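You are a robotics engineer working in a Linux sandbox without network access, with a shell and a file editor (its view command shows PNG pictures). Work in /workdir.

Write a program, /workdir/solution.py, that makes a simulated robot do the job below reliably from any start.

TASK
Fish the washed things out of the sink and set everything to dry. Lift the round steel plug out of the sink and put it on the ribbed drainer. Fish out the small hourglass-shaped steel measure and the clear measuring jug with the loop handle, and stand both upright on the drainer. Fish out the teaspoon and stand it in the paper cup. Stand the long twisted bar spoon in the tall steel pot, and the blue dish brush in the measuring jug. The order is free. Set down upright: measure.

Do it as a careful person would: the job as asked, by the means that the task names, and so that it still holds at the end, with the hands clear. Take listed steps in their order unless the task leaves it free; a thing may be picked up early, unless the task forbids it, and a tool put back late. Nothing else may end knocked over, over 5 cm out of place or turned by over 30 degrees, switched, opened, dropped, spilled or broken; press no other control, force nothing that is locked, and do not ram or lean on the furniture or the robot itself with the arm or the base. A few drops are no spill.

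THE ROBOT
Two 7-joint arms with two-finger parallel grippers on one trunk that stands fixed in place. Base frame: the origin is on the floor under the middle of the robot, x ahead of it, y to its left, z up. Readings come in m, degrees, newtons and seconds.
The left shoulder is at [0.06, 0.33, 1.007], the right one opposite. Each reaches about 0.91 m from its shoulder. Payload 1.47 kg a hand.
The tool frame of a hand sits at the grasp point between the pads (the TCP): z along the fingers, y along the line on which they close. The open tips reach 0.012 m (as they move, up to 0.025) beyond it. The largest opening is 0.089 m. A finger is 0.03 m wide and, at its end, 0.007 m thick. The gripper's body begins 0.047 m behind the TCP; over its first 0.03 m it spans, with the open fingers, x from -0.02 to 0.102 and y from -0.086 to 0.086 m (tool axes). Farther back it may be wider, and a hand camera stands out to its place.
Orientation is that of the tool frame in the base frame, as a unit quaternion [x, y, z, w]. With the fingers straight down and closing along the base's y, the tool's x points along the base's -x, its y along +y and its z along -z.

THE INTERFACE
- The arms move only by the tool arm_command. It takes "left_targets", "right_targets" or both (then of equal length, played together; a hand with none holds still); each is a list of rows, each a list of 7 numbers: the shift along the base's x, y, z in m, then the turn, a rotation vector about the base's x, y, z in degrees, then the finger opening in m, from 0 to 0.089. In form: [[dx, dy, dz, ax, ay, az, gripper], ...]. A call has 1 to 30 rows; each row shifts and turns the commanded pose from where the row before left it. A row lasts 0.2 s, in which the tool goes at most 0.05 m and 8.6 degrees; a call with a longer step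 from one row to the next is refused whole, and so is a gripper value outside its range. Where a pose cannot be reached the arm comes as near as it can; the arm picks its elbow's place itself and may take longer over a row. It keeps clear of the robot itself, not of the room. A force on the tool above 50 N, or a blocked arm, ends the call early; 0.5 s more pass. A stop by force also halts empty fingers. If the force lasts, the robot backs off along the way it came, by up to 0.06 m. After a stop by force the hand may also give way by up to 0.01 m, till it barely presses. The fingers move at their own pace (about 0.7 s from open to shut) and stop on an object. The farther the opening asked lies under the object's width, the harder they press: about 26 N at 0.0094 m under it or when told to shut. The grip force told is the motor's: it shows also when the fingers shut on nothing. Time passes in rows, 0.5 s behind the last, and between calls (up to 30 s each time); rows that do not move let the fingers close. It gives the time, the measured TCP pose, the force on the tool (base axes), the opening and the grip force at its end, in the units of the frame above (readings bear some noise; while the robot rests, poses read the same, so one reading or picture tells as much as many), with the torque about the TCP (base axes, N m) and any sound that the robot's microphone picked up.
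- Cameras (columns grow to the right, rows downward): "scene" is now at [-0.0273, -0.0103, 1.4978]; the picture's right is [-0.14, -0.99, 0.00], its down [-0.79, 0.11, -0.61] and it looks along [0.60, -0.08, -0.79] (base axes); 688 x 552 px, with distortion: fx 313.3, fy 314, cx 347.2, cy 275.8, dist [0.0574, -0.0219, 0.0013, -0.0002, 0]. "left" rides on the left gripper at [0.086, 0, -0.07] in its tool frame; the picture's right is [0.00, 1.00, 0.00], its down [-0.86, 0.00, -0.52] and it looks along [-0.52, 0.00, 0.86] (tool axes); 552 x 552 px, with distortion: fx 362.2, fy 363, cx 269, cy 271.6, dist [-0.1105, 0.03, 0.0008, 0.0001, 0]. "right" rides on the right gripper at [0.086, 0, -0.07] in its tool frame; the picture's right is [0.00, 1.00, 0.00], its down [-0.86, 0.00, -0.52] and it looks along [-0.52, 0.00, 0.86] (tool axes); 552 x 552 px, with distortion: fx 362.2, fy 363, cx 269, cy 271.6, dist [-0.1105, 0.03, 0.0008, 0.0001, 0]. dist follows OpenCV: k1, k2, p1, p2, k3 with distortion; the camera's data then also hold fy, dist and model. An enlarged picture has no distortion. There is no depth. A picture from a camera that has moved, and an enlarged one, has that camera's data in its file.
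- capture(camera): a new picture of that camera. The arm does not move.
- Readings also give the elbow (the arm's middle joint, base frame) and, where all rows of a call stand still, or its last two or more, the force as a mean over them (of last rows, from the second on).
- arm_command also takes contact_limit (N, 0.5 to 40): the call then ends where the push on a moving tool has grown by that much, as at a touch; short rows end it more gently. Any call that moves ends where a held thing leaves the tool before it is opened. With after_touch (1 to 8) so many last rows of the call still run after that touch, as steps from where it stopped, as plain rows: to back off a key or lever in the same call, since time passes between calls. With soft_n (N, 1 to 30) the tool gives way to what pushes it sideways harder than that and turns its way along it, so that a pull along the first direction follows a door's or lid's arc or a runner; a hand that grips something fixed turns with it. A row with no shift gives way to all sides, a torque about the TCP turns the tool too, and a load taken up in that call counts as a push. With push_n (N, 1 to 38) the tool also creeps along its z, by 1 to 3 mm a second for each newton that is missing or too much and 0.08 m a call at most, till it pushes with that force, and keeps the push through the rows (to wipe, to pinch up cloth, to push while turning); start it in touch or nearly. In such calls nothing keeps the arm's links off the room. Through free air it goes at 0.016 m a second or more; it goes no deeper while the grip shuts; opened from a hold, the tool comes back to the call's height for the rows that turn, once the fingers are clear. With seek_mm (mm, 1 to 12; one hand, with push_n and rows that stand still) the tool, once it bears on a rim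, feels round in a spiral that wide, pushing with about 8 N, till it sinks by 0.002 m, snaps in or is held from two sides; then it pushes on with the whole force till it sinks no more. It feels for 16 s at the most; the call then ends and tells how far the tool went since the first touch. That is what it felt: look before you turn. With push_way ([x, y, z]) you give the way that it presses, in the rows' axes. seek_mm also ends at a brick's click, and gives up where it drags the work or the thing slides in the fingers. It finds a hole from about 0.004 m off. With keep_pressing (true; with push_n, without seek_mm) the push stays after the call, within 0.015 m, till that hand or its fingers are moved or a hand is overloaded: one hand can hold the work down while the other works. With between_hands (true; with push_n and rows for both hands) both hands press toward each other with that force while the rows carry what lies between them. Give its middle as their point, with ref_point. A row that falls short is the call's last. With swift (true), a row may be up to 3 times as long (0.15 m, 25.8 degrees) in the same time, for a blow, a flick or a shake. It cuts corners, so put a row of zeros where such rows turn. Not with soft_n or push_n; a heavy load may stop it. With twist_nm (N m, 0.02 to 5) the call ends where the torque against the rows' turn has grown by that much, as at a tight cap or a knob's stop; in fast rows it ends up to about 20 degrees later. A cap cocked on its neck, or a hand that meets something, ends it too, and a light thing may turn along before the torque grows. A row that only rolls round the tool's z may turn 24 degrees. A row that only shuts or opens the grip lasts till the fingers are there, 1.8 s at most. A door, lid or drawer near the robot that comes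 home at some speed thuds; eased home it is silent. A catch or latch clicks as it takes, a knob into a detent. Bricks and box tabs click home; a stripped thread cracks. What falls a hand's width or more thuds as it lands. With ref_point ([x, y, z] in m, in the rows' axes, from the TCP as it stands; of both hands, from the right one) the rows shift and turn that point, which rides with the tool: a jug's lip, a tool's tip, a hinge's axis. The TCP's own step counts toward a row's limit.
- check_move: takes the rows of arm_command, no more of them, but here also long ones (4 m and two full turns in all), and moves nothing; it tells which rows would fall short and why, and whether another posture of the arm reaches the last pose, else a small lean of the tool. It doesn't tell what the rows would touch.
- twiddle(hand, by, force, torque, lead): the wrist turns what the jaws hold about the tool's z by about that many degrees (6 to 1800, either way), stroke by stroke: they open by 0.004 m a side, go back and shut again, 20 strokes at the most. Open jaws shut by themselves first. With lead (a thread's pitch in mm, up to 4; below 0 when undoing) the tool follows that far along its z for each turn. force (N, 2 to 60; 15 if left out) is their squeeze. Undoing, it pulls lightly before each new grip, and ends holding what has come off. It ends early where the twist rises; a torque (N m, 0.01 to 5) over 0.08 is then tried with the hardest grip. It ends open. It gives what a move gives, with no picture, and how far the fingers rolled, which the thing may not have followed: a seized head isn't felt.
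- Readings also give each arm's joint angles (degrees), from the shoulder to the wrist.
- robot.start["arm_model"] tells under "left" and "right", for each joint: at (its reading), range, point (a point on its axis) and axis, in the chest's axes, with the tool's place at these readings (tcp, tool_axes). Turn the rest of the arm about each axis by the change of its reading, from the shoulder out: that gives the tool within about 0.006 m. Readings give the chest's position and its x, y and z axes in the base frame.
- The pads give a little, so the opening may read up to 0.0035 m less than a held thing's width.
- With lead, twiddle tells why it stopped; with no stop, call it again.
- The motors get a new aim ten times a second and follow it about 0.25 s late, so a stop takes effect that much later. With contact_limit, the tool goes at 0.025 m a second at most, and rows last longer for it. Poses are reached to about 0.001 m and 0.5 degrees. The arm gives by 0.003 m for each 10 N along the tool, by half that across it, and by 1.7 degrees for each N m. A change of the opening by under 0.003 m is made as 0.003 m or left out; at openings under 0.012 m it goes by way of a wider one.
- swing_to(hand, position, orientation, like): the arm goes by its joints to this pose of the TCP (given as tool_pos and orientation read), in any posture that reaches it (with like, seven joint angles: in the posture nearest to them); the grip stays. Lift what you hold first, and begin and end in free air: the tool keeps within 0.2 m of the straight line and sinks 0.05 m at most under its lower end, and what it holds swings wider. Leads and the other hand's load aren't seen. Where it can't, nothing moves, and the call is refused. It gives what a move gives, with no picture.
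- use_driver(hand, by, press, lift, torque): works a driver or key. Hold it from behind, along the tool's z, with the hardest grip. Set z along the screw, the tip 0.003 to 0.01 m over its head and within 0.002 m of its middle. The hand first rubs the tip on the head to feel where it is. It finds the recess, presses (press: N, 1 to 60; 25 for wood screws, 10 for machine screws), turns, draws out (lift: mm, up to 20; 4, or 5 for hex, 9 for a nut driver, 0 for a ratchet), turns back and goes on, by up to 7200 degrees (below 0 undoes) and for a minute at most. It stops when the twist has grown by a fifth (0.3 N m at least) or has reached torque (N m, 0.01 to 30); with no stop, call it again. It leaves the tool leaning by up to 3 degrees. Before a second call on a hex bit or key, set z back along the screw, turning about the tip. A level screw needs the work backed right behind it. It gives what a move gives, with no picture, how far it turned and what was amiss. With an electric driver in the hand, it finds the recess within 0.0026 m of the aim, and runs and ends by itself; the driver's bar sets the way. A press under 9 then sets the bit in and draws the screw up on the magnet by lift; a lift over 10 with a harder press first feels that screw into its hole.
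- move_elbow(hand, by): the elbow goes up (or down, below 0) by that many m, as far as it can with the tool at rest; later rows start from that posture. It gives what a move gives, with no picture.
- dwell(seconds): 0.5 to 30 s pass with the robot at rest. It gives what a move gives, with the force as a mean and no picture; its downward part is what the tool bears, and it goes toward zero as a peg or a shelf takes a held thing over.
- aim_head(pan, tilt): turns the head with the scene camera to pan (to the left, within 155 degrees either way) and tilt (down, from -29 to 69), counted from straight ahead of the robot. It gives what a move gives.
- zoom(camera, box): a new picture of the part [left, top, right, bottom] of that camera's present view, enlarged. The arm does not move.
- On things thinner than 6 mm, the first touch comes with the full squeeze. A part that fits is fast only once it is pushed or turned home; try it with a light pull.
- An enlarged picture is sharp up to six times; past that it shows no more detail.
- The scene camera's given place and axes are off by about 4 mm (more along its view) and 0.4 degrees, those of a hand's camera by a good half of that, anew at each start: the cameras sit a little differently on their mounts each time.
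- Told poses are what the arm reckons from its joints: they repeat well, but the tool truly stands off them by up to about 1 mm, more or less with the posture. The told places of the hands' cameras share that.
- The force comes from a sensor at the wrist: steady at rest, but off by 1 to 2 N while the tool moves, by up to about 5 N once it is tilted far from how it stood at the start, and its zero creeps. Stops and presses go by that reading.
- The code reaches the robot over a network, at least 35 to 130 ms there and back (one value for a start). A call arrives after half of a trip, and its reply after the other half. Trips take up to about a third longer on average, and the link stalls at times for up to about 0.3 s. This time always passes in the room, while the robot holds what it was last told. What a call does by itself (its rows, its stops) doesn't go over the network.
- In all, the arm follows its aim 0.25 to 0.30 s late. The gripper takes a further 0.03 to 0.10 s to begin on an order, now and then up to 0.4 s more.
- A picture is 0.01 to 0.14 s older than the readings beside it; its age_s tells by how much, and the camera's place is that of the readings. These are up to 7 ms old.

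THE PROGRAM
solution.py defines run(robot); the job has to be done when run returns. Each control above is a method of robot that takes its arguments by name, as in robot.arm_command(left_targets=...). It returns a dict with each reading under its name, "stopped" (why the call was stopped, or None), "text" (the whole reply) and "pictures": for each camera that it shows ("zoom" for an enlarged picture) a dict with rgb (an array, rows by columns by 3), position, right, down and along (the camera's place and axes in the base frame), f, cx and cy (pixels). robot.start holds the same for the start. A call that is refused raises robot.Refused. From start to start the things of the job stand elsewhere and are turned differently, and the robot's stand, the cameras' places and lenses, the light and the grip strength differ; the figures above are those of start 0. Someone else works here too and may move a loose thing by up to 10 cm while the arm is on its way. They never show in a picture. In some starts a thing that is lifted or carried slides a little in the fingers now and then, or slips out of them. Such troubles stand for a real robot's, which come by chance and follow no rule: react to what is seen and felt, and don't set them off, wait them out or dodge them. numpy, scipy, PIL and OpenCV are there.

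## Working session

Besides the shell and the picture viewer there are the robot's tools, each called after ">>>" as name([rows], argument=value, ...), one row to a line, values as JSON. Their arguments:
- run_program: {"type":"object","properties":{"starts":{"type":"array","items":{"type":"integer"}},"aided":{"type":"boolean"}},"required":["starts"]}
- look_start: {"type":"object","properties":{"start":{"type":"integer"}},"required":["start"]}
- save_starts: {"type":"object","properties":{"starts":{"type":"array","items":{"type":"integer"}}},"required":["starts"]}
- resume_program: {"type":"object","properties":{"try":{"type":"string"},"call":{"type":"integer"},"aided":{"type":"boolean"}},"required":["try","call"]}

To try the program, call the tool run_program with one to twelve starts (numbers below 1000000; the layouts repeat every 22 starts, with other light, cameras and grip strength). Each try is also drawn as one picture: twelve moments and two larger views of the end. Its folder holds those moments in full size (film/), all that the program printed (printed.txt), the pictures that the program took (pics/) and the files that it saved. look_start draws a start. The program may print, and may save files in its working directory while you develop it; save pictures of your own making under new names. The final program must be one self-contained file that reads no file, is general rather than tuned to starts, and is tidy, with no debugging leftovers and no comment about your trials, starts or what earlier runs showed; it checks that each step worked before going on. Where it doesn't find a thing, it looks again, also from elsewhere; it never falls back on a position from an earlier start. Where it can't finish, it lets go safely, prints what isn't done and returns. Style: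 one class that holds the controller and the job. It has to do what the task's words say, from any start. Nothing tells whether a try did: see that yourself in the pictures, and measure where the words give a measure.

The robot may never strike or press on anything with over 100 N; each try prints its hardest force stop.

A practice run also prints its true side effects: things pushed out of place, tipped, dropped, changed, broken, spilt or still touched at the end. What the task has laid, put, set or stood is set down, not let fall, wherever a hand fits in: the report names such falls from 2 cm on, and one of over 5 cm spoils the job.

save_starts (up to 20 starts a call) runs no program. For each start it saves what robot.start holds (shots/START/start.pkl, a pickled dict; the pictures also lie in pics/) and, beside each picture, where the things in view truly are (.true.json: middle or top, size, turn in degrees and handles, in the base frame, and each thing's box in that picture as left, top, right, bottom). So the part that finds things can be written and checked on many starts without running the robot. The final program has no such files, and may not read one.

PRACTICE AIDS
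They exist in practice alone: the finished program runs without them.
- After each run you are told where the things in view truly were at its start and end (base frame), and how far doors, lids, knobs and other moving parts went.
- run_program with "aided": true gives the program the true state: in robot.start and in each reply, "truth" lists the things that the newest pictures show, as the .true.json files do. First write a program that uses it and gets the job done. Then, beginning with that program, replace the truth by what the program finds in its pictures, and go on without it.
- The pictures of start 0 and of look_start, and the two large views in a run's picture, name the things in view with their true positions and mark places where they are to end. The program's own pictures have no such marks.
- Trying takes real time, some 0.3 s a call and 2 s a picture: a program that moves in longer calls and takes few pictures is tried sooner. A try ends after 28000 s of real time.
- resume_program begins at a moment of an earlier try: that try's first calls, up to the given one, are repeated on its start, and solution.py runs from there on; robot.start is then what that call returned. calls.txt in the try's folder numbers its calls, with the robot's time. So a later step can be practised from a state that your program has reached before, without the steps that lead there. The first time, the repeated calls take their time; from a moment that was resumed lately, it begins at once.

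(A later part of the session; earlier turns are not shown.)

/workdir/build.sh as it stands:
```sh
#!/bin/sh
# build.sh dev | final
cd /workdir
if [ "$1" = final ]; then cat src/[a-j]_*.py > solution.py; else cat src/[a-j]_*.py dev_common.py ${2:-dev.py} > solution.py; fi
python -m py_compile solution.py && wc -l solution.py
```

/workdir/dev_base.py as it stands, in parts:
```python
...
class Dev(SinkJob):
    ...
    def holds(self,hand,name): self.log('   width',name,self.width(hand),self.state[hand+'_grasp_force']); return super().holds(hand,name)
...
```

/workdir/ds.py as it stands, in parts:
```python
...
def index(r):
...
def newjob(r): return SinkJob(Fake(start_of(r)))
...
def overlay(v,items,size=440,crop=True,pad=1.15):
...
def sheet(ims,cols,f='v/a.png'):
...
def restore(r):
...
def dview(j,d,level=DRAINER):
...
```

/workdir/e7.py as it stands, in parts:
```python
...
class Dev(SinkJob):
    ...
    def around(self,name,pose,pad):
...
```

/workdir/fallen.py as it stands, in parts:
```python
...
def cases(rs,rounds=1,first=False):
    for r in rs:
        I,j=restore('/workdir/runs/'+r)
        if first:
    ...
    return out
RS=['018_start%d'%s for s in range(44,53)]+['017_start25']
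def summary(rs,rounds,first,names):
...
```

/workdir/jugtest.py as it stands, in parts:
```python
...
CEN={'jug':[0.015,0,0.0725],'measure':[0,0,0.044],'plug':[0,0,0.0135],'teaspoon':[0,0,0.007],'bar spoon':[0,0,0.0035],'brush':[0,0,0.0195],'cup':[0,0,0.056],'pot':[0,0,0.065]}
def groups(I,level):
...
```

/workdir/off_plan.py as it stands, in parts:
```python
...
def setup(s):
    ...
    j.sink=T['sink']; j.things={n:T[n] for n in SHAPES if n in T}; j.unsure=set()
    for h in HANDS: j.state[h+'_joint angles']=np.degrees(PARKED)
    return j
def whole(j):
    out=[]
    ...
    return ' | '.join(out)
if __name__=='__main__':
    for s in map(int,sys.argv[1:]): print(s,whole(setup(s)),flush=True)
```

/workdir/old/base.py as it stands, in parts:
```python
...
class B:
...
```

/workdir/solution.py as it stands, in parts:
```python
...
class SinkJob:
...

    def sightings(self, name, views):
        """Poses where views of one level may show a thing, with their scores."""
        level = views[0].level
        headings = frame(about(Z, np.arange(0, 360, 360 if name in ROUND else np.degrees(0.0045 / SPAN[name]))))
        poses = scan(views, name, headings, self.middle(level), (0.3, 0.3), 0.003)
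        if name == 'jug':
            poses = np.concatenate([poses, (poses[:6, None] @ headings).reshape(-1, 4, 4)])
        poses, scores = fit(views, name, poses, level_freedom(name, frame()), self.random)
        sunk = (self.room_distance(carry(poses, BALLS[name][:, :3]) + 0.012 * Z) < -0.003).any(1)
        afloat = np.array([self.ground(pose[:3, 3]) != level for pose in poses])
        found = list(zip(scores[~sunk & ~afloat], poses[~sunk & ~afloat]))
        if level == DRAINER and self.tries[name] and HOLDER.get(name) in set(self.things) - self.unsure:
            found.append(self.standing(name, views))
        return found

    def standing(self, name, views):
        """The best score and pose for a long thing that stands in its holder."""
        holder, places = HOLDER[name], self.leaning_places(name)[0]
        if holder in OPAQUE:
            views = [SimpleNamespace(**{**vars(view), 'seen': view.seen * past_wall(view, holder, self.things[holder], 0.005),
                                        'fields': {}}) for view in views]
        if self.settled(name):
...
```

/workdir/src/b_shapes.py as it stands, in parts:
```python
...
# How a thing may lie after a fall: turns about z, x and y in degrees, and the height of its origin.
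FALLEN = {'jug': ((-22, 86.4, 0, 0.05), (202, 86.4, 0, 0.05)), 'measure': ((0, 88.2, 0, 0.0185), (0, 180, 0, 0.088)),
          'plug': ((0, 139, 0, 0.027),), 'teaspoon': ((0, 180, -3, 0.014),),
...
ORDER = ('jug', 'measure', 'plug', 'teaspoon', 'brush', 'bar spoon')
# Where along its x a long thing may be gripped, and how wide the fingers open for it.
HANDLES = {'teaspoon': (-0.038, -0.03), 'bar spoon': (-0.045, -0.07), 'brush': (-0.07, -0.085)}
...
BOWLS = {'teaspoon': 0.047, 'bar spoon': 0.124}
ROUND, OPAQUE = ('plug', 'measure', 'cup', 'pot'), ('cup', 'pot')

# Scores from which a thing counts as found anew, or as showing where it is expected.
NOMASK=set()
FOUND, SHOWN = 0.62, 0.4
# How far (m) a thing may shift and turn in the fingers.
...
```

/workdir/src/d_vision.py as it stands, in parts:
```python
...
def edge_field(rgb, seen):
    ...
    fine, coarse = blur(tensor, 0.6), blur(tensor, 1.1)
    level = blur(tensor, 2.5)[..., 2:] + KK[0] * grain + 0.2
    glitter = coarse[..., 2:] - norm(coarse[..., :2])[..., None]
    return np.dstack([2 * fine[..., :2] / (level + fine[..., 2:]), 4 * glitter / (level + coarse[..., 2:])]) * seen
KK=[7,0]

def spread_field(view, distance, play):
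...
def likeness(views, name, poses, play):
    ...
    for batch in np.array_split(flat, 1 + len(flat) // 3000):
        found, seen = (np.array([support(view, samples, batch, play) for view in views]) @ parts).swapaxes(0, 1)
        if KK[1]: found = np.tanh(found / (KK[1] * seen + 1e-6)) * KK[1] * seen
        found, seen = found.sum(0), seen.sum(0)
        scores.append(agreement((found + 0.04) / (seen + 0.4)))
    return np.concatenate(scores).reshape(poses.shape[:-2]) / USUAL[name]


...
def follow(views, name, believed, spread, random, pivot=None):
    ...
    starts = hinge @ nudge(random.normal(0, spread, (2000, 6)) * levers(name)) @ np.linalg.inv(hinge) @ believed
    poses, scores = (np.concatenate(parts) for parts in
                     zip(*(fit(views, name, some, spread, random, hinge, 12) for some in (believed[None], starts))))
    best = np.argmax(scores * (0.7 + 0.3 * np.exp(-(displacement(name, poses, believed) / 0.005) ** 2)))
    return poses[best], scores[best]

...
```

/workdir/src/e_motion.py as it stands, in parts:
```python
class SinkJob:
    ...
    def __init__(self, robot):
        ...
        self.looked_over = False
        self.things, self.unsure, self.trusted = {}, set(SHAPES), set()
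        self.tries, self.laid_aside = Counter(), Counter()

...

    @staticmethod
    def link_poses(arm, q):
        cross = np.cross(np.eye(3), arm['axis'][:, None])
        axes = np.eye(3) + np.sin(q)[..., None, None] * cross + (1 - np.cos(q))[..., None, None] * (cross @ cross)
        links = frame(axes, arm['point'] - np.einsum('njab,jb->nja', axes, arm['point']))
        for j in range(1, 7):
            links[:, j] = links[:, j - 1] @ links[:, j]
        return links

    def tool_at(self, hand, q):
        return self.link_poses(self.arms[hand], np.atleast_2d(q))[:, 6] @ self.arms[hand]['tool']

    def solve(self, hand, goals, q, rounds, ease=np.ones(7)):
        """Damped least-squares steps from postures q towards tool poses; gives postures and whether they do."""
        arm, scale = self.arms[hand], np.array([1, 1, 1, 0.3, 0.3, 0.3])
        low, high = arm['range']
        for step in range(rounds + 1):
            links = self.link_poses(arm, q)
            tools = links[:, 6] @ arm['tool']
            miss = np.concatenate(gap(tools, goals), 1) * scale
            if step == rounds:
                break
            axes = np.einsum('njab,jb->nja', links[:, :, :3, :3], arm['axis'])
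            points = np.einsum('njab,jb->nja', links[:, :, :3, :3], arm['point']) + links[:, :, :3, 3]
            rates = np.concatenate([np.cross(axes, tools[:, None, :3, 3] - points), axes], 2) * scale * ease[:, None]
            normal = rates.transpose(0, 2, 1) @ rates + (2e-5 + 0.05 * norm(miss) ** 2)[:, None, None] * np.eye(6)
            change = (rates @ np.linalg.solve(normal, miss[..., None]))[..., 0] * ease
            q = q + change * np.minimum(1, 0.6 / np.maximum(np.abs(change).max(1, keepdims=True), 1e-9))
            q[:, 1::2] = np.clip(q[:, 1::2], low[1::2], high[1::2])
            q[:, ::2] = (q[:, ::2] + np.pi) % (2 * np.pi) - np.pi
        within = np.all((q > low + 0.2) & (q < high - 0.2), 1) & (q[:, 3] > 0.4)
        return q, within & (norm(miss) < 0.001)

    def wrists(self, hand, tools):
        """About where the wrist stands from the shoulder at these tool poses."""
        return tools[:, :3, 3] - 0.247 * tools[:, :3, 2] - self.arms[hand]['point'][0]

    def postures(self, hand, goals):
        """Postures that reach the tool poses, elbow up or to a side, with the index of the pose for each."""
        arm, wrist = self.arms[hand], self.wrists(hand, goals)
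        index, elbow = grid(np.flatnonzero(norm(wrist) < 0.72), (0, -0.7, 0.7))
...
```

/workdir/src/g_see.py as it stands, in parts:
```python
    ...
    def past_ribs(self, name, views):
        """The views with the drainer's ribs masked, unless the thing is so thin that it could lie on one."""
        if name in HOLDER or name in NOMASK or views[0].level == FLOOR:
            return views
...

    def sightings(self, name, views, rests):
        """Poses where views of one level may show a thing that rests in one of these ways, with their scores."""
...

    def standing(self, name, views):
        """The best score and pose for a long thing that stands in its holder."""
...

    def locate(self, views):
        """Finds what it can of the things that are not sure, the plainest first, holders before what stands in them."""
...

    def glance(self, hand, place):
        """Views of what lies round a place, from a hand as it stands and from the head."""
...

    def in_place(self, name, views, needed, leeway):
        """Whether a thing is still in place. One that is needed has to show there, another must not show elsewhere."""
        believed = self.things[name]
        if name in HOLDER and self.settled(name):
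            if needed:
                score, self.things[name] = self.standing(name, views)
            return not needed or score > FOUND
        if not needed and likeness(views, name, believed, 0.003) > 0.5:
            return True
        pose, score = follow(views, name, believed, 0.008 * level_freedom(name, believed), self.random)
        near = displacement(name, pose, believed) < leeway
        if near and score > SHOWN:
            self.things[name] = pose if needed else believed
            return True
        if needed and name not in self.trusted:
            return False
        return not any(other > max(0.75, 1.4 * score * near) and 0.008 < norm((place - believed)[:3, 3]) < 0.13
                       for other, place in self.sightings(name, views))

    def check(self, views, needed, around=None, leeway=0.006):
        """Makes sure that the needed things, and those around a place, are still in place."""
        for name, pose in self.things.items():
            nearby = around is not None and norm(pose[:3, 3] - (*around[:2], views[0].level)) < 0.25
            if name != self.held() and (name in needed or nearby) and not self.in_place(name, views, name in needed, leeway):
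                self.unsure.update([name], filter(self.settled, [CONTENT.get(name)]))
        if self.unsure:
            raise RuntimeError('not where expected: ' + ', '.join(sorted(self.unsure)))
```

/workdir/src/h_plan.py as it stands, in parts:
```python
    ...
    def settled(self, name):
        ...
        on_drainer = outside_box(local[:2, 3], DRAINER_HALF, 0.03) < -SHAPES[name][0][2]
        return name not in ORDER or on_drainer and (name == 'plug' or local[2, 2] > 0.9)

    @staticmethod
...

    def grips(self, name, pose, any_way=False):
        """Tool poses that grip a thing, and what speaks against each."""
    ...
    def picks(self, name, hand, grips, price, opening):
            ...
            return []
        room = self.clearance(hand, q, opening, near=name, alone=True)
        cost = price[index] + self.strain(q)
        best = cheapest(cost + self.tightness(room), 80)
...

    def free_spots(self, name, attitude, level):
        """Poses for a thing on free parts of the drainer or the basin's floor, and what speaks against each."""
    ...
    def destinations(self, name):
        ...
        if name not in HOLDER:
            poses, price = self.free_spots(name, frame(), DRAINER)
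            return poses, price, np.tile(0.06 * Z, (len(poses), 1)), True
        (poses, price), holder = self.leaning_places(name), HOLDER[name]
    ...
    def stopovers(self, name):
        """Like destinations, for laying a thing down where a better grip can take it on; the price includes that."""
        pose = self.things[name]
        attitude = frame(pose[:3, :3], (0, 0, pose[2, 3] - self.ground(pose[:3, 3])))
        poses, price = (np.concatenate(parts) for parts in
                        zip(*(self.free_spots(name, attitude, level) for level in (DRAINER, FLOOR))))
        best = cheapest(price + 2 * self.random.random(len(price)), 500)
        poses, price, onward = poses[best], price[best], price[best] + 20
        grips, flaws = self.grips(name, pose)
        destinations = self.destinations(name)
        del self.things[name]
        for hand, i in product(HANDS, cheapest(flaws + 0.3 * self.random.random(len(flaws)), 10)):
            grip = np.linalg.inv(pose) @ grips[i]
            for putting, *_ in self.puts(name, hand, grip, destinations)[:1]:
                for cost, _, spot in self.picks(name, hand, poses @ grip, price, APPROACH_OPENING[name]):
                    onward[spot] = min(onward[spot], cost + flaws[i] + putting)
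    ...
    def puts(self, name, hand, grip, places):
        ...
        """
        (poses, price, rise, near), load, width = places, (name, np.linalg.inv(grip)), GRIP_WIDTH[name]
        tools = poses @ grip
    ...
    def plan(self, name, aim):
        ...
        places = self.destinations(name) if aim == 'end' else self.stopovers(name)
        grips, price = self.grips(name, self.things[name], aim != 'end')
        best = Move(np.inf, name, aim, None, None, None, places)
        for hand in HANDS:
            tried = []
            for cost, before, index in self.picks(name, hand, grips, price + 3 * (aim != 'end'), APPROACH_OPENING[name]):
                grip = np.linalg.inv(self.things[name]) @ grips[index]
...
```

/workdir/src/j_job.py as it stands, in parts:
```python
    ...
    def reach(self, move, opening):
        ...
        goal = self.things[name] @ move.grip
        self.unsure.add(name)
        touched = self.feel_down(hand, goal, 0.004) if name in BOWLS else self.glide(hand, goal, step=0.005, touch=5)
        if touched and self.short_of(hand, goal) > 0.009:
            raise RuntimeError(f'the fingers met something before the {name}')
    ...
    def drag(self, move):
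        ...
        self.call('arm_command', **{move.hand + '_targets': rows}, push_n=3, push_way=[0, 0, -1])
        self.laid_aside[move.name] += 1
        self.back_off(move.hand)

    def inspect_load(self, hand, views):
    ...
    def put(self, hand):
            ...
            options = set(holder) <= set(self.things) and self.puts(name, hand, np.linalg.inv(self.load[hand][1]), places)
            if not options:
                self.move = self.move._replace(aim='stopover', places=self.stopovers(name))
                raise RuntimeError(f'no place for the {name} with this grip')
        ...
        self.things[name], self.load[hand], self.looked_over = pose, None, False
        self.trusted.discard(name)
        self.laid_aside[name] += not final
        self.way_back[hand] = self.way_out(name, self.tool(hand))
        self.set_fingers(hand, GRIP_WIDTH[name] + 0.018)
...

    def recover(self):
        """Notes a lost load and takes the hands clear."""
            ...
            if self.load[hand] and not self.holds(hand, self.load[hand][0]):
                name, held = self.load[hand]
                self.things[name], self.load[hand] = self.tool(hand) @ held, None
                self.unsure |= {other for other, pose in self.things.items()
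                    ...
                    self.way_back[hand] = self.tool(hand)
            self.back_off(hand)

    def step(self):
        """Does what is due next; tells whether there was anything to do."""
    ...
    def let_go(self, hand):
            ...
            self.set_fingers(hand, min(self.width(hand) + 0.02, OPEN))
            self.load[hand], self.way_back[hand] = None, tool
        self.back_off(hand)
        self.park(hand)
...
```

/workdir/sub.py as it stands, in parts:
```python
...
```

```bash
cd /workdir; cp -r src old/src_ctx5; cat > /tmp/ed.py <<'E'
exec(open('/workdir/sub.py').read())
# shapes
between(B,"# Where along its x","ROUND, OPAQUE",'''# Where along its x a long thing may be gripped.
HANDLES = {'teaspoon': (-0.038, -0.03), 'bar spoon': (-0.045, -0.07), 'brush': (-0.07, -0.085)}
# How wide a thing is where it is gripped, and how wide the fingers open for it.
JAWS = {'jug': (0.004, 0.04), 'measure': (0.042, 0.075), 'plug': (0.018, 0.05), 'teaspoon': (0.008, 0.032),
        'bar spoon': (0.005, 0.032), 'brush': (0.022, 0.05),
        'fallen measure': (0.026, 0.06), 'fallen plug': (0.067, OPEN), 'fallen brush': (0.022, 0.05)}
BOWLS = {'teaspoon': 0.047, 'bar spoon': 0.124}
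''')
sub(B,"""# Scores from which a thing counts as found anew, or as showing where it is expected.
NOMASK=set()
FOUND, SHOWN = 0.62, 0.4""","""# Scores from which a thing counts as found in each round of a search, or as showing where it is expected.
FOUND, SHOWN = (0.62, 0.55, 0.48), 0.4""")
sub(B,"'measure': ((0, 88.2, 0, 0.0185), (0, 180, 0, 0.088)),","'measure': ((0, 88.2, 0, 0.0185),),")
# vision
sub(V,"KK[0] * grain","7 * grain"); sub(V,"KK=[7,0]\n","\n")
sub(V,"""        found, seen = (np.array([support(view, samples, batch, play) for view in views]) @ parts).swapaxes(0, 1)
        if KK[1]: found = np.tanh(found / (KK[1] * seen + 1e-6)) * KK[1] * seen
        found, seen = found.sum(0), seen.sum(0)
""","""        found, seen = np.sum([support(view, samples, batch, play) for view in views], 0) @ parts
""")
between(V,"    poses, scores = (np.concatenate(parts) for parts in\n                     zip(*(fit(views, name","    return poses[best]",'''    fits = [fit(views, looks(name, believed), some, spread, random, hinge, 12) for some in (believed[None], starts)]
    poses, scores = map(np.concatenate, zip(*fits))
    prior = 0.7 + 0.3 * np.exp(-(displacement(name, poses, believed) / 0.005) ** 2)
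    best = np.argmax(np.minimum(scores, 1 + 0.1 * scores) * prior * np.exp(-norm(gap(believed, poses)[1]) ** 2))
''')
# seeing
sub(G," or name in NOMASK","")
between(G,"    def sightings","    def standing",'''    def sightings(self, name, views):
        """Poses where views of one level may show a thing, with scores that allow for how likely each is."""
        level, views, found = views[0].level, self.past_ribs(name, views), []
        for rest in RESTS[name][:None if self.tries else 1]:
            freedom, shows = level_freedom(name, rest), looks(name, rest)
            headings = frame(about(Z, np.arange(0, 360, np.degrees(0.0045 / SPAN[name]) if freedom[5] else 360)))
            poses = scan(views, shows, headings @ rest, self.middle(level), (0.3, 0.3), 0.003)
            poses, scores = fit(views, shows, poses, freedom, self.random)
            if name == 'jug':
                poses = (poses[cheapest(-scores, 3), None] @ headings).reshape(-1, 4, 4)
                poses, scores = fit(views, shows, poses, freedom, self.random)
            scores -= 0.12 * (rest[2, 2] < 1)
            scores -= 0.1 * sum(displacement(name, poses, pose) < 0.02 for pose in self.misses[name])
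            sunk = (self.room_distance(carry(poses, BALLS[name][:, :3]) + 0.012 * Z) < -0.003).any(1)
            afloat = np.array([self.ground(pose[:3, 3]) != level for pose in poses])
            found += zip(scores[~sunk & ~afloat], poses[~sunk & ~afloat])
        if level == DRAINER and self.tries[name] and HOLDER.get(name) in set(self.things) - self.unsure:
            found.append(self.standing(name, views))
        return found

''')
between(G,"    def locate","    def glance",'''    def locate(self, levels, least):
        """Finds what it can of the things that are not sure, the plainest first, holders before what stands in them."""
        for long in (False, True):
            found = [(score, name, pose) for name in SHAPES if name in self.unsure and (name in HOLDER) == long
                     for views in levels for score, pose in self.sightings(name, views) if score > least]
            for _, name, pose in sorted(found, key=lambda sighting: -sighting[0]):
                others = set(self.things) - self.unsure - {HOLDER.get(name), CONTENT.get(name), self.held()}
                if name in self.unsure and not any(overlap(name, pose, other, self.things[other]) for other in others):
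                    if name in self.things and displacement(name, pose, self.things[name]) < 0.006:
                        self.trusted.add(name)
                    self.things[name] = pose
                    self.unsure.remove(name)

    def search(self):
        """Looks from more and more places till the things that are not sure are found, and forgets the rest."""
        levels = {FLOOR: [], DRAINER: []}
        for ways, least in zip(SURVEY_WAYS, FOUND):
            for level, views in levels.items():
                views += self.survey(level, ways)
            if not self.things:
                self.calibrate(levels[FLOOR] + levels[DRAINER])
            for name in sorted(set(self.things) - self.unsure):
                self.confirm(name, levels[self.ground(self.things[name][:3, 3])], False, 0.006)
            self.locate(levels.values(), least)
            if not self.unsure:
                return
        print('not to be found:', ', '.join(sorted(self.unsure)))
        self.things = {name: pose for name, pose in self.things.items() if name not in self.unsure}
        self.unsure.clear()

''')
between(G,"    def in_place","",'''    def in_place(self, name, views, needed, leeway):
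        """Whether a thing is still in place. One that is needed has to show there, another must not show elsewhere."""
        believed, clear = self.things[name], self.past_ribs(name, views)
        if name in HOLDER and self.settled(name):
            if needed:
                score, self.things[name] = self.standing(name, views)
            return not needed or score > FOUND[0]
        if not needed and likeness(clear, looks(name, believed), believed, 0.003) > 0.5:
            return True
        pose, score = follow(clear, name, believed, 0.008 * level_freedom(name, believed), self.random)
        near = displacement(name, pose, believed) < leeway
        if near and score > SHOWN:
            self.things[name] = pose if needed else believed
            return True
        if needed and name not in self.trusted:
            return False
        return not any(other > max(0.75, 1.4 * score * near) and 0.008 < norm((place - believed)[:3, 3]) < 0.13
                       for other, place in self.sightings(name, views))

    def confirm(self, name, views, needed, leeway):
        """Counts a thing that is out of place as not sure, and with it what stands in it."""
        if name != self.held() and not self.in_place(name, views, needed, leeway):
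            self.unsure.update([name], filter(self.settled, [CONTENT.get(name)]))

    def check(self, views, needed, around=None, leeway=0.006):
        """Makes sure that the needed things, and those around a place, are still in place."""
        for name, pose in self.things.items():
            if name in needed or around is not None and norm(pose[:3, 3] - (*around[:2], views[0].level)) < 0.25:
                self.confirm(name, views, name in needed, leeway)
        if self.unsure:
            raise RuntimeError('not where expected: ' + ', '.join(sorted(self.unsure)))
''')
sub(E,"""        self.things, self.unsure, self.trusted = {}, set(SHAPES), set()
""","""        self.things, self.unsure, self.trusted, self.dropped = {}, set(SHAPES), set(), set()
        self.misses = {name: [] for name in SHAPES}
""")
# planning
sub(H,"""        return name not in ORDER or on_drainer and (name == 'plug' or local[2, 2] > 0.9)
""","""        return name not in ORDER or on_drainer and name not in self.dropped and (name == 'plug' or local[2, 2] > 0.9)

    def jaws(self, name):
        """How wide a thing is where it is gripped as it last lay, and how wide the fingers open for it."""
        return JAWS[looks(name, self.things[name])]
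""")
between(H,"    def grips","    @staticmethod\n    def tightness",'''    @staticmethod
    def pinches(sites, tilt, flip, depth):
        """Tool poses that close along the y of the sites, tilted about it and so far along the fingers."""
        axes = about(Y, tilt) @ DOWN @ about(Z, flip)
        return sites @ frame(axes, depth[:, None] * axes[:, :, 2])

    def handle_grips(self, name, pose, any_way):
        along = (-0.03, -0.012, 0.005) if any_way and name == 'teaspoon' else HANDLES[name]
        tilts = (-30, -15, -4, 15, 30) if any_way else (-18, -4, 15, 30, 42, 52)
        x, tilt, roll, flip = grid(along, tilts, (0, -10, 10, -20, 20), (0, 180))
        most = {'teaspoon': 10 * (x > -0.02), 'bar spoon': 0, 'brush': 10 + 10 * any_way}[name]
        x, tilt, roll, flip = (values[np.abs(roll) <= most] for values in (x, tilt, roll, flip))
        heading = about(Z, np.degrees(np.arctan2(pose[1, 0], pose[0, 0])))
        axes = heading @ about(X, roll) @ about(Y, -tilt) @ DOWN @ about(Z, flip)
        spine = np.array([end for cone in SHAPES[name][:2] for end in cone[:2]])
        spots = carry(pose, np.stack([x, 0 * x, np.interp(x, spine[:, 0], spine[:, 2])], 1))
        level = np.maximum(self.ground(pose[:3, 3]) + (0.002 if name == 'brush' else 0), spots[:, 2] - 0.013)
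        price = (roll / 8) ** 2 + (np.abs(tilt) / 45 if any_way else ((tilt - 25) / 55) ** 2)
        return self.low_grips(axes, spots, level, JAWS[name][0]), price + 20 * np.abs(x - along[0])

    def jug_grips(self, pose):
        """Grips on the jug's rim and, where it lies on its side, on its handle."""
        round_rim, tilt, flip, depth = grid([a * s for a in (45, 65, 90, 110, 130) for s in (-1, 1)],
                                            (0, -20, 20, -35, 35, -48, 48), (0, 180), (0.016, 0.004))
        sites = frame(about(Z, round_rim)) @ frame(Rotation.from_euler('xz', (-3.6, -90), True).as_matrix(), (0.056, 0, 0.145))
        grips = pose @ self.pinches(sites, tilt, flip, depth)
        price = (tilt / 35) ** 2 + 0.3 * ((np.abs(round_rim) - 80) / 45) ** 2 + 80 * (0.016 - depth) + 2 * (np.abs(tilt) > 35)
        if pose[2, 2] > 0.5:
            return grips, price
        tilt, flip, height = grid((55, 65, 80, 95, 110), (0, 180), (0.075, 0.095))
        sites = pose @ frame(about(Z, np.array(90.0)), np.outer(height, Z) + 0.0945 * X)
        axes = self.pinches(sites, tilt * -np.sign(pose[2, 1]) * -1, flip, 0 * tilt)[:, :3, :3]
        level = np.maximum(self.ground(pose[:3, 3]), sites[:, 2, 3] - 0.014)
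        return np.r_[grips, self.low_grips(axes, sites[:, :3, 3], level, 0.009)], np.r_[price, tilt / 100]

    def grips(self, name, any_way=False):
        """Tool poses that grip a thing, and what speaks against each."""
        pose, kind = self.things[name], looks(name, self.things[name])
        if name in HOLDER:
            return self.handle_grips(name, pose, any_way)
        if name == 'jug':
            return self.jug_grips(pose)
        if kind == name:
            heading, tilt, flip, depth = grid(range(0, 180, 30), (0, -15, 15, -30, 30, -42, 42), (0, 180),
                                              (0,) if name == 'plug' else (0.006, -0.002, -0.01))
            grips = self.pinches(frame(about(Z, heading), pose[:3, 3] + 0.088 * Z), tilt, flip, depth)
            if name == 'plug':
                return self.low_grips(grips[:, :3, :3], pose[:3, 3], pose[2, 3] + 0.012, 0.018), (tilt / 25) ** 2
            return grips, (tilt / 35) ** 2 + 80 * (0.006 - depth)
        heading, tilt, roll, flip = grid(np.degrees(np.arctan2(pose[1, 2], pose[0, 2])) + np.array([0]),
                                         (0, -15, 15, -30, 30, -42, 42), (0, -15, 15, -28, 28), (0, 180))
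        middle = pose[:3, 3] + (0.036 if name == 'measure' else 0.004) * pose[:3, 2]
        grips = self.pinches(frame(about(Z, heading) @ about(X, roll), middle), tilt, flip, 0 * tilt)
        reach = finger_reach(JAWS[kind][0])
        grips = shifted(grips, (0.009 - reach) * grips[:, :3, 2])
        tips = carry(grips, finger_balls(JAWS[kind][1])[:4, :3])[..., 2].min(1) - 0.005
        sunk = np.maximum(self.ground(middle) + 0.002 - tips, 0)
        return shifted(grips, sunk[:, None] * Z), np.where(sunk > 0.012, np.inf, 150 * sunk + (tilt / 50) ** 2 + (roll / 15) ** 2)

''')
sub(H,"near=name, alone=True)\n        _, on_lift = self.along_line(hand, q, shifted(there, 0.05 * Z), opening=min(opening, GRIP_WIDTH[name]),","near=name, alone=True)\n        _, on_lift = self.along_line(hand, q, shifted(there, 0.05 * Z), opening=min(opening, self.jaws(name)[0]),")
sub(H,"""            poses, price = self.free_spots(name, frame(), DRAINER)
""","""            poses, price = self.free_spots(name, self.attitude(name) if name == 'plug' else frame(), DRAINER)
""")
sub(H,"""    def free_spots(""","""    def attitude(self, name):
        \"\"\"A thing's pose as it rests, without its place on the level.\"\"\"
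        pose = self.things[name]
        return frame(pose[:3, :3], (pose[2, 3] - self.ground(pose[:3, 3])) * Z)

    def free_spots(""")
sub(H,"""        pose = self.things[name]
        attitude = frame(pose[:3, :3], (0, 0, pose[2, 3] - self.ground(pose[:3, 3])))
        poses, price = (np.concatenate(parts) for parts in
                        zip(*(self.free_spots(name, attitude, level) for level in (DRAINER, FLOOR))))
""","""        pose, spots = self.things[name], [self.free_spots(name, self.attitude(name), level) for level in (DRAINER, FLOOR)]
        poses, price = map(np.concatenate, zip(*spots))
""")
sub(H,"""        grips, flaws = self.grips(name, pose)
        destinations = self.destinations(name)
        del self.things[name]
""","""        (grips, flaws), destinations = self.grips(name), self.destinations(name)
        self.things[name] = shifted(pose, 9 * Z)
""")
sub(H,"poses @ grip, price, APPROACH_OPENING[name])","poses @ grip, price, self.jaws(name)[1])")
sub(H,"(name, np.linalg.inv(grip)), GRIP_WIDTH[name]","(name, np.linalg.inv(grip)), self.jaws(name)[0]")
sub(H,"self.grips(name, self.things[name], aim != 'end')\n","self.grips(name, aim != 'end')\n        price = price + 3 * (aim != 'end') + len(self.misses[name]) * self.random.random(len(price))\n")
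sub(H,"grips, price + 3 * (aim != 'end'), APPROACH_OPENING[name])","grips, price, self.jaws(name)[1])")
E
python /tmp/ed.py; grep -n "GRIP_WIDTH\|APPROACH_OPENING" src/*
```

```text
src/b_shapes.py:30:APPROACH_OPENING = {'jug': 0.04, 'measure': 0.075, 'plug': 0.05, 'teaspoon': 0.032, 'bar spoon': 0.032, 'brush': 0.05}
src/b_shapes.py:31:GRIP_WIDTH = {'jug': 0.003, 'measure': 0.042, 'plug': 0.018, 'teaspoon': 0.008, 'bar spoon': 0.005, 'brush': 0.022}
src/h_plan.py:50:            return self.low_grips(axes, spots, level, GRIP_WIDTH[name]), price + 20 * np.abs(x - along[0])
src/h_plan.py:83:        _, on_lift = self.along_line(hand, q, shifted(there, 0.05 * Z), opening=min(opening, GRIP_WIDTH[name]),
src/h_plan.py:161:                for cost, _, spot in self.picks(name, hand, poses @ grip, price, APPROACH_OPENING[name]):
src/h_plan.py:171:        (poses, price, rise, near), load, width = places, (name, np.linalg.inv(grip)), GRIP_WIDTH[name]
src/h_plan.py:203:            for cost, before, index in self.picks(name, hand, grips, price + 3 * (aim != 'end'), APPROACH_OPENING[name]):
src/j_job.py:28:        return max(GRIP_WIDTH[name] - 0.012, 0.0015) < self.width(hand) < GRIP_WIDTH[name] + 0.01
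src/j_job.py:32:        self.reach(move, APPROACH_OPENING[name])
src/j_job.py:35:            self.set_fingers(hand, APPROACH_OPENING[name])
src/j_job.py:101:        self.set_fingers(hand, GRIP_WIDTH[name] + 0.018)  File "/tmp/ed.py", line 120
    ""","""        return name not in ORDER or on_drainer and name not in self.dropped and (name == 'plug' or local[2, 2] > 0.9)
        ^^^^^^^^^^^^^^^^^^^^^^^^^^^^^^^^^^^^^^^^^^^^^^^^^^^^^^^^^^^^^^^^^^^^^^^^^^^^^^^^^^^^^^^^^^^^^^^^^^^^^^^^^^^^^^^^^^^^^^^^
SyntaxError: invalid syntax. Perhaps you forgot a comma?
```

```bash
cd /workdir; python - <<'E'
s=open('/tmp/ed.py').read()
a=s.index('sub(H,"""        return name not in ORDER or on_drainer'); b=s.index('between(H,"    def grips"')
s=s[:a]+'''sub(H,"on_drainer and (name == 'plug' or local[2, 2] > 0.9)\\n",\'\'\'on_drainer and name not in self.dropped and (name == 'plug' or local[2, 2] > 0.9)

    def jaws(self, name):
        """How wide a thing is where it is gripped as it last lay, and how wide the fingers open for it."""
        return JAWS[looks(name, self.things[name])]
\'\'\')
'''+s[b:]
s=s.replace("(0, 180), (0.075, 0.095))","(0, 180), (0.06, 0.075))").replace("tilt * -np.sign(pose[2, 1]) * -1","tilt * np.sign(pose[2, 1])").replace("np.maximum(self.ground(pose[:3, 3]), sites[:, 2, 3] - 0.014)","np.maximum(self.ground(pose[:3, 3]) + 0.005, sites[:, 2, 3] - 0.014)")
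s=s.replace("""        heading, tilt, roll, flip = grid(np.degrees(np.arctan2(pose[1, 2], pose[0, 2])) + np.array([0]),
                                         (0, -15, 15, -30, 30, -42, 42), (0, -15, 15, -28, 28), (0, 180))
""","""        tilt, roll, flip = grid((0, -15, 15, -30, 30, -42, 42), (0, -10, 10, -20, 20), (0, 180))
        heading = np.degrees(np.arctan2(pose[1, 2], pose[0, 2]))
""").replace("sunk > 0.012","sunk > 0.005")
open('/tmp/ed.py','w').write(s)
E
python /tmp/ed.py; cat > /tmp/ed2.py <<'E'
exec(open('/workdir/sub.py').read())
sub(J,"        return max(GRIP_WIDTH[name] - 0.012, 0.0015) < self.width(hand) < GRIP_WIDTH[name] + 0.01","        return self.width(hand) > 0.0015 and abs(self.width(hand) - self.jaws(name)[0]) < 0.012")
sub(J,"APPROACH_OPENING[name]","self.jaws(name)[1]",0)
sub(J,"GRIP_WIDTH[name] + 0.018","min(self.jaws(name)[0] + 0.018, OPEN)")
sub(J,"""        self.unsure.add(name)
        touched""","""        self.unsure.add(name)
        self.misses[name].append(self.things[name])
        touched""")
sub(J,"""        self.unsure.remove(name)
        self.load[hand], self.move""","""        self.unsure.remove(name)
        self.misses[name].clear()
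        self.load[hand], self.move""")
sub(J,"        self.laid_aside[move.name] += 1\n","        self.laid_aside[move.name] += 1\n        self.misses[move.name].pop()\n")
sub(J,"""        self.trusted.discard(name)
""","""        self.trusted.discard(name)
        self.dropped.discard(name)
""")
between(J,"                name, held = self.load[hand]\n                self.things[name], self.load[hand] = self.tool","            self.back_off(hand)\n\n    def step",'''                self.unload(hand)
''')
sub(J,"    def recover(self):",'''    def unload(self, hand):
        """Notes that a hand's load has left it without having been set down."""
        name, held = self.load[hand]
        pose = self.tool(hand) @ held
        self.things[name], self.load[hand] = frame(place=(*pose[:2, 3], self.ground(pose[:3, 3]))), None
        self.unsure.add(name)
        self.dropped.add(name)
        self.trusted.discard(name)
        if self.way_back[hand] is None:
            self.way_back[hand] = self.tool(hand)

    def recover(self):''')
sub(J,"""            self.load[hand], self.way_back[hand] = None, tool
""","""            self.way_back[hand] = tool
            self.unload(hand)
""")
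sub(J,"""            if not options:
                self.move""","""            if not options and not final:
                return self.let_go(hand)
            if not options:
                self.move""")
E
python /tmp/ed2.py; grep -n "GRIP_WIDTH\|APPROACH_OPENING" src/*; ./build.sh final
cat > off_fall.py <<'E'
exec(open('/workdir/jugtest.py').read())
src=open('/workdir/off_plan.py').read(); exec(src[src.index('def whole'):src.index("if __name__")])
def state(r):
    I,j=restore('/workdir/runs/'+r); T=I[-1]['T']; L={}
    for lv in (FLOOR,DRAINER):
        L[lv]=[]
        for d in groups(I,lv)[-3]:
            d=dict(d); d['things']={n:T[n] for n in OPAQUE}; d['unsure']=set(); L[lv].append(dview(j,d,lv))
    j.tries['x']=1; j.unsure=set(ORDER); j.load={h:None for h in HANDS}; t=time.time(); j.locate(L.values(),FOUND[0])
    o=[]
    for n in ORDER:
        c=T['raw '+n]
        o.append(n[:4]+(' MISS' if n in j.unsure else ' %d/%d'%(1000*norm(carry(j.things[n],np.array([CEN[n]]))[0]-c['centre']),np.degrees(np.arccos(np.clip(j.things[n][2,2],-1,1)))-c['tilt'])))
    print(r,'%.0fs'%(time.time()-t),' | '.join(o),flush=True)
    pickle.dump((j.things,j.sink),open(f'/workdir/runs/{r}/state.pkl','wb'))
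def job(r):
    j=newjob('/workdir/runs/'+r); j.things,j.sink=pickle.load(open(f'/workdir/runs/{r}/state.pkl','rb')); j.unsure=set()
    for h in HANDS: j.state[h+'_joint angles']=np.degrees(PARKED)
    return j
if __name__=='__main__':
    for s in sys.argv[2:]:
        r='018_start'+s
        if 's' in sys.argv[1]: state(r)
        if 'p' in sys.argv[1]: print(s,whole(job(r)),flush=True)
E
(timeout 560 python off_fall.py sp 44 45 46 47 > /tmp/a.txt 2>&1 &  timeout 560 python off_fall.py sp 48 49 50 51 52 > /tmp/b.txt 2>&1; wait); cat /tmp/a.txt /tmp/b.txt
```

```text
1554 solution.py
018_start44 19s jug 2/0 | meas 1/0 | plug 1/0 | teas 3/-2 | brus 4/4 | bar  0/0
44 jug:r 3.1/2.4 t32>65 1s | teas:l 3.4/2.4 t4>72 6s | bar :l 1.3/0.3 t18>107 4s | meas:l*D 4.9/1.8 t15>15 9s | meas:r 0.5/0.1 t30>58 4s | brus:l*D 5.0/1.3 t30>30 6s | brus:l 0.6/0.5 t15>67 1s
018_start45 18s jug 1/0 | meas MISS | plug 0/0 | teas 0/0 | brus 2/30 | bar  0/0
45 bar :l 0.0/0.0 t30>37 1s | jug:r 5.1/2.2 t33>55 14s | plug:l 2.8/0.0 t30>30 1s | brus:r 3.7/0.7 t11>80 1s | teas:r DRAG 10.5 [-0.055 -0.095] | teas:r 3.4/2.2 t30>38 1s
018_start46 18s jug 2/0 | meas 2/0 | plug 1/0 | teas 0/-12 | brus 1/0 | bar  0/0
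46 jug:l 0.8/0.6 t4>4 3s | plug:l 0.4/0.3 t0>0 4s | teas:r 2.3/2.2 t30>38 2s | brus:l 2.8/0.1 t18>63 1s | bar :r 0.1/0.0 t30>46 1s | meas:l 6.0/2.5 t25>73 1s
018_start47 18s jug 1/0 | meas MISS | plug 0/0 | teas 1/-13 | brus 5/4 | bar  2/-177
47 jug:l 4.0/3.0 t24>80 2s | plug:r 3.4/2.9 t15>15 0s | bar :l 0.2/0.0 t30>46 1s | teas:r*D 8.9/3.6 t18>18 5s | teas:l 2.3/2.2 t30>38 2s | brus:r*B 7.9/1.0 t31>31 5s | brus:l 0.6/0.3 t15>61 1s
018_start48 18s jug 1/0 | meas 2/0 | plug 1/0 | teas 1/-18 | brus 1/-4 | bar  0/0
48 bar :l 0.8/0.2 t18>107 3s | teas:l 3.7/2.7 t4>70 4s | meas:r*D 4.0/1.0 t15>15 14s | meas:l 0.6/0.2 t30>58 4s | jug:l*D 16.5/11.5 t35>35 3s | jug:l 3.0/1.0 t69>20 2s | brus:l 2.9/0.1 t11>70 2s
018_start49 18s jug MISS | meas 1/0 | plug 1/0 | teas 0/-17 | brus 0/-4 | bar  1/0
49 plug:r 2.1/1.7 t15>15 3s | bar :l 0.1/0.0 t15>52 2s | meas:r*B 7.4/2.4 t15>15 8s | meas:r 2.3/2.2 t15>73 2s | teas:r*B 6.2/2.3 t4>4 8s | teas:r 2.2/2.2 t30>38 1s
Traceback (most recent call last):
  File "/workdir/off_fall.py", line 23, in <module>
    if 's' in sys.argv[1]: state(r)
                           ~~~~~^^^
  File "/workdir/off_fall.py", line 7, in state
    for d in groups(I,lv)[-3]:
             ~~~~~~~~~~~~^^^^
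IndexError: list index out of range
```

```bash
cd /workdir; grep -n "teaspoon" runs/017_start39/log.txt | sed -n 1,60p | cut -c1-150; sed -n '/== put teaspoon/,$p' runs/017_start39/log.txt | head -50 | cut -c1-150
```

```text
4:   9.2 == search {'pot', 'bar spoon', 'jug', 'brush', 'measure', 'teaspoon', 'cup', 'plug'}
26:  22.7       sight teaspoon 0.617 3 0.78
27:  22.7       sight teaspoon 0.895 3 0.49
37:  22.7    locate teaspoon [ 2 -2  0] tilt 0/0  
102: 191.5       follow teaspoon  n2 s 0.38 shift 39.3 err [-15   7   0] tilt 0/0 was [ 2 -2  0] tilt 0/0
103: 191.5       sight teaspoon 0.617 2 0.56
173: 298.4 == plan teaspoon drag right 10.7 11s real 692
178: 318.9       follow teaspoon  n2 s 0.46 shift 31.3 err [-17   1   0] tilt 0/0 was [ 2 -2  0] tilt 0/0
179: 318.9 !! setback reach teaspoon : not where expected: teaspoon
181: 324.7 == search {'teaspoon'}
188: 337.5       sight teaspoon 0.617 3 0.81
189: 337.5    locate teaspoon [2 0 0] tilt 0/0  
190: 337.5 == plan teaspoon drag right 10.7 11s real 767
194: 351.7       follow teaspoon  n2 s 0.49 shift 25.9 err [-17  17   0] tilt 0/0 was [2 0 0] tilt 0/0
195: 351.7       sight teaspoon 0.617 2 0.56
198: 354.2       follow teaspoon  n2 s 0.46 shift 34.1 err [-13   5   0] tilt 0/0 was [2 0 0] tilt 0/0
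199: 354.2       sight teaspoon 0.617 2 0.52
203: 367.8 == search {'teaspoon'}
210: 378.6       sight teaspoon 0.617 3 0.88
211: 378.6    locate teaspoon [1 0 0] tilt 0/18  
212: 378.6 == plan teaspoon end right 4.7 2s real 855
216: 387.0       follow teaspoon  n2 s 0.58 shift 2.7 err [0 2 0] tilt 0/18 was [1 0 0] tilt 0/18
219: 388.9       follow teaspoon  n2 s 0.52 shift 1.8 err [-1  1  0] tilt 0/18 was [0 2 0] tilt 0/18
223: 394.9    width teaspoon 0.008 22.0
224: 396.7 == put teaspoon
228: 402.9    width teaspoon 0.0032 19.1
229: 402.9       follow teaspoon held n2 s 0.30 shift 17.4 err [5 7 4] tilt 57/99 was [ 3 -1 -1] tilt 66/99
233: 420.4       follow teaspoon held n3 s 0.45 shift 21.7 err [ 7  1 14] tilt 75/99 was [ 3 -1 -1] tilt 66/99
234: 420.4 !! slid teaspoon 22 [ 7  2 13] tilt 75/99
236: 420.4 !! setback put teaspoon : no place for the teaspoon with this grip
238: 432.0    width teaspoon 0.0032 19.3
239: 432.0 == put teaspoon
243: 441.2    width teaspoon 0.0032 19.2
244: 441.2       follow teaspoon held n2 s 0.45 shift 35.0 err [-2  0 -1] tilt 22/90 was [ 4 14  2] tilt 0/90
245: 441.2 !! slid teaspoon 35 [-2  0 -1] tilt 22/90
249: 444.8    width teaspoon 0.0032 19.0
250: 444.8       follow teaspoon held n2 s 0.28 shift 29.2 err [ 2 -8  6] tilt 18/93 was [-2 -2 -1] tilt 0/93
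255: 456.9       follow teaspoon  n2 s 0.60 shift 28.9 err [1 0 0] tilt 0/18 was [-11  -5   0] tilt 0/18
256: 456.9 !! setback put teaspoon : not where expected: teaspoon
258: 461.8 == search {'teaspoon'}
265: 472.9       sight teaspoon 0.617 3 0.87
266: 472.9    locate teaspoon [1 1 0] tilt 0/18  
267: 472.9 == plan teaspoon end right 2.7 2s real 1113
271: 480.0       follow teaspoon  n2 s 0.50 shift 2.0 err [1 0 0] tilt 0/18 was [1 1 0] tilt 0/18
274: 481.8       follow teaspoon  n2 s 0.64 shift 1.1 err [ 0 -1  0] tilt 0/18 was [1 0 0] tilt 0/18
278: 487.8    width teaspoon 0.008 22.6
279: 489.6 == put teaspoon
283: 496.9    width teaspoon 0.0036 19.4
284: 496.9       follow teaspoon held n2 s 0.40 shift 4.2 err [ 4  0 -3] tilt 67/96 was [ 1 -1 -1] tilt 69/96
288: 507.1       follow teaspoon held n3 s 0.40 shift 5.7 err [ 4 -2 -4] tilt 70/96 was [ 0 -1 -2] tilt 69/96
294: 521.0       standing teaspoon n2 s 0.51 err [-42  -2   9] tilt 98/93
295: 521.0 !! setback put teaspoon : not where expected: cup, teaspoon
297: 525.7 == search {'cup', 'teaspoon'}
305: 533.1       standing teaspoon n3 s 0.74 err [-1  2 -5] tilt 91/93
306: 533.1       sight teaspoon 0.895 3 0.74
308: 533.1    locate teaspoon [-1  2 -5] tilt 91/93 settled 
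318: 539.5       standing teaspoon n2 s 0.67 err [-3  5 -9] tilt 84/93
 396.7 == put teaspoon
 402.9     swing right 6.2s to [0.438 0.01  1.158]
 402.9     pic 66 right
 402.9     pic 67 scene
 402.9    width teaspoon 0.0032 19.1
 402.9       follow teaspoon held n2 s 0.30 shift 17.4 err [5 7 4] tilt 57/99 was [ 3 -1 -1] tilt 66/99
 414.9     swing left 9.4s to [ 0.367 -0.038  1.322]
 414.9     pic 68 left
 420.4     swing left 5.5s to [0.283 0.486 1.328]
 420.4       follow teaspoon held n3 s 0.45 shift 21.7 err [ 7  1 14] tilt 75/99 was [ 3 -1 -1] tilt 66/99
 420.4 !! slid teaspoon 22 [ 7  2 13] tilt 75/99
 420.4       follow cup  n3 s 0.89 shift 1.7 err [0 2 0] tilt 0/0 was [1 0 0] tilt 0/0
 420.4 !! setback put teaspoon : no place for the teaspoon with this grip
 420.4    tools [array([0.283, 0.486, 1.328]), array([0.438, 0.01 , 1.158])] [0.0888, 0.0032] None
 432.0    width teaspoon 0.0032 19.3
 432.0 == put teaspoon
 441.2     swing right 9.2s to [ 0.454 -0.411  0.694]
 441.2     pic 69 right
 441.2     pic 70 scene
 441.2    width teaspoon 0.0032 19.2
 441.2       follow teaspoon held n2 s 0.45 shift 35.0 err [-2  0 -1] tilt 22/90 was [ 4 14  2] tilt 0/90
 441.2 !! slid teaspoon 35 [-2  0 -1] tilt 22/90
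 444.8     swing right 3.6s to [ 0.446 -0.321  0.711]
 444.8     pic 71 right
 444.8     pic 72 scene
 444.8    width teaspoon 0.0032 19.0
 444.8       follow teaspoon held n2 s 0.28 shift 29.2 err [ 2 -8  6] tilt 18/93 was [-2 -2 -1] tilt 0/93
 453.3     stop arm_command stopped in row 16 (right hand): the force on the tool changed by as much as was asked; the commanded pose now lies on the 
 453.3    short [ 0.5 -0.1 -6.4] w 0.0028
 456.9     pic 73 right
 456.9     pic 74 scene
 456.9       follow teaspoon  n2 s 0.60 shift 28.9 err [1 0 0] tilt 0/18 was [-11  -5   0] tilt 0/18
 456.9 !! setback put teaspoon : not where expected: teaspoon
 456.9    tools [array([0.283, 0.486, 1.328]), array([ 0.451, -0.341,  0.726])] [0.0888, 0.026] None
 461.8 == search {'teaspoon'}
 465.8     swing right 4.0s to [ 0.283 -0.486  1.328]
 465.8     pic 75 scene
 471.1     swing right 3.4s to [ 0.517 -0.221  1.013]
 471.1     pic 76 right
 472.9     swing right 1.8s to [ 0.495 -0.418  1.005]
 472.9     pic 77 right
 472.9       sight teaspoon 0.617 3 0.87
 472.9    locate teaspoon [1 1 0] tilt 0/18  
 472.9 == plan teaspoon end right 2.7 2s real 1113
 480.0     swing right 2.1s to [ 0.446 -0.312  0.733]
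 480.0     pic 78 right
 480.0     pic 79 scene
 480.0       follow teaspoon  n2 s 0.50 shift 2.0 err [1 0 0] tilt 0/18 was [1 1 0] tilt 0/18
 481.8     pic 80 right
 481.8     pic 81 scene
```

```bash
cd /workdir; cat > /tmp/ed.py <<'E'
exec(open('/workdir/sub.py').read())
between(J,"    def inspect_load","    def put",'''    def fit_load(self, hand, views):
        """The likeliest pose of the load and its score. A teaspoon that feels thin has rolled onto its edge."""
        (name, held), tool = self.load[hand], self.tool(hand)
        rolled = name == 'teaspoon' and self.width(hand) < 0.005 and abs(held[1, 1]) > 0.7
        rolls = frame(place=0.005 * Z) @ frame(about(X, [-90, 90] if rolled else [0])) @ frame(place=-0.005 * Z)
        views = self.past_ribs(name, views)
        return max((follow(views, name, tool @ held @ roll, IN_FINGERS, self.random, tool) for roll in rolls),
                   key=lambda found: found[1])

    def inspect_load(self, hand, views):
        """Sees how the load sits in the fingers, with the other hand too if need be; gives how far it has slid."""
        (name, held), tool, other = self.load[hand], self.tool(hand), self.other(hand)
        if not self.holds(hand, name):
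            raise RuntimeError(f'the {name} is no longer in the fingers')
        pose, score = self.fit_load(hand, views)
        if score < SHOWN or displacement(name, pose, tool @ held) > 0.012 or norm(gap(pose, tool @ held)[1]) > 1:
            side = unit(tool[:3, 1] * (1, 1, 0))
            side *= np.sign(side @ (self.arms[other]['point'][0] - pose[:3, 3]))
            if self.vantage(pose[:3, 3], 0.4, side + 0.8 * Z, [other]):
                views.append(self.snap(other, views[0].level))
                self.park(other)
                pose, score = self.fit_load(hand, views)
        if score > SHOWN:
            self.load[hand] = name, np.linalg.inv(tool) @ pose
        return displacement(name, self.load[hand][1], held)

''')
E
python /tmp/ed.py; grep -n "pic 8[2-9]" runs/017_start39/log.txt; cat > /tmp/t.py <<'E'
exec(open('/workdir/jugtest.py').read())
I,j=restore('/workdir/runs/017_start39'); ims=[]
for ks in ((66,67,68),(82,83,84)):
    V=[dview(j,I[k]) for k in ks]; hand='right'; name,held=j.load[hand]; tool=j.tool(hand); t=I[ks[-1]]['T']['raw teaspoon']
    for vs in (V[:2],V):
      for a in (-90,0,90):
        roll=frame(place=0.005 * Z) @ frame(about(X, a)) @ frame(place=-0.005 * Z)
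        p,s=follow(vs,name,tool@held@roll,IN_FINGERS,j.random,tool)
        print(len(vs),a,'%.2f'%s,(carry(p,np.array([CEN[name]]))[0]-t['centre'])*1000,np.degrees(np.arccos(p[2,2])),t['tilt'],displacement(name,p,tool@held))
    p,s=j.fit_load(hand,V)
    ims+=[overlay(v,[(MODELS[name][0],p)],330) for v in V]
sheet(ims,3)
E
python /tmp/t.py
```

```text
281: 496.9     pic 82 right
282: 496.9     pic 83 scene
286: 502.5     pic 84 left
291: 521.0     pic 85 right
292: 521.0     pic 86 scene
299: 529.5     pic 87 scene
301: 531.3     pic 88 left
303: 533.1     pic 89 left
2 -90 0.36 [-0.45  -2.955  2.852] 89.89333403114868 99 0.009433273292022764
2 0 0.33 [5.015 7.223 4.907] 57.27919707695958 99 0.017519518133368755
2 90 0.36 [ 9.363  1.551 -0.532] 90.10371526347029 99 0.01146003353759081
3 -90 0.49 [-2.713  1.855  7.923] 89.88992617279997 99 0.013773917121724686
3 0 0.47 [ 6.948  1.293 13.649] 74.99390947944448 99 0.02184818074651008
3 90 0.47 [11.254 -6.637 -1.31 ] 90.14070852964318 99 0.01851983506798149
2 -90 0.55 [ 17.238 -33.695 -21.327] 89.86359755343082 96 0.04865448875312832
2 0 0.46 [ 3.022 -0.593 -4.076] 67.7103506425406 96 0.0043892644866815895
2 90 0.59 [ 12.591 -22.335  28.89 ] 90.10157277331437 96 0.05315904658019674
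3 -90 0.40 [ 11.561 -23.854 -17.82 ] 89.87306143660777 96 0.04021029899458332
3 0 0.46 [ 3.641 -2.241 -3.985] 70.25510765637956 96 0.005937096900457982
3 90 0.50 [  1.255   9.266 -20.012] 90.1686693466092 96 0.0226038488474804
```

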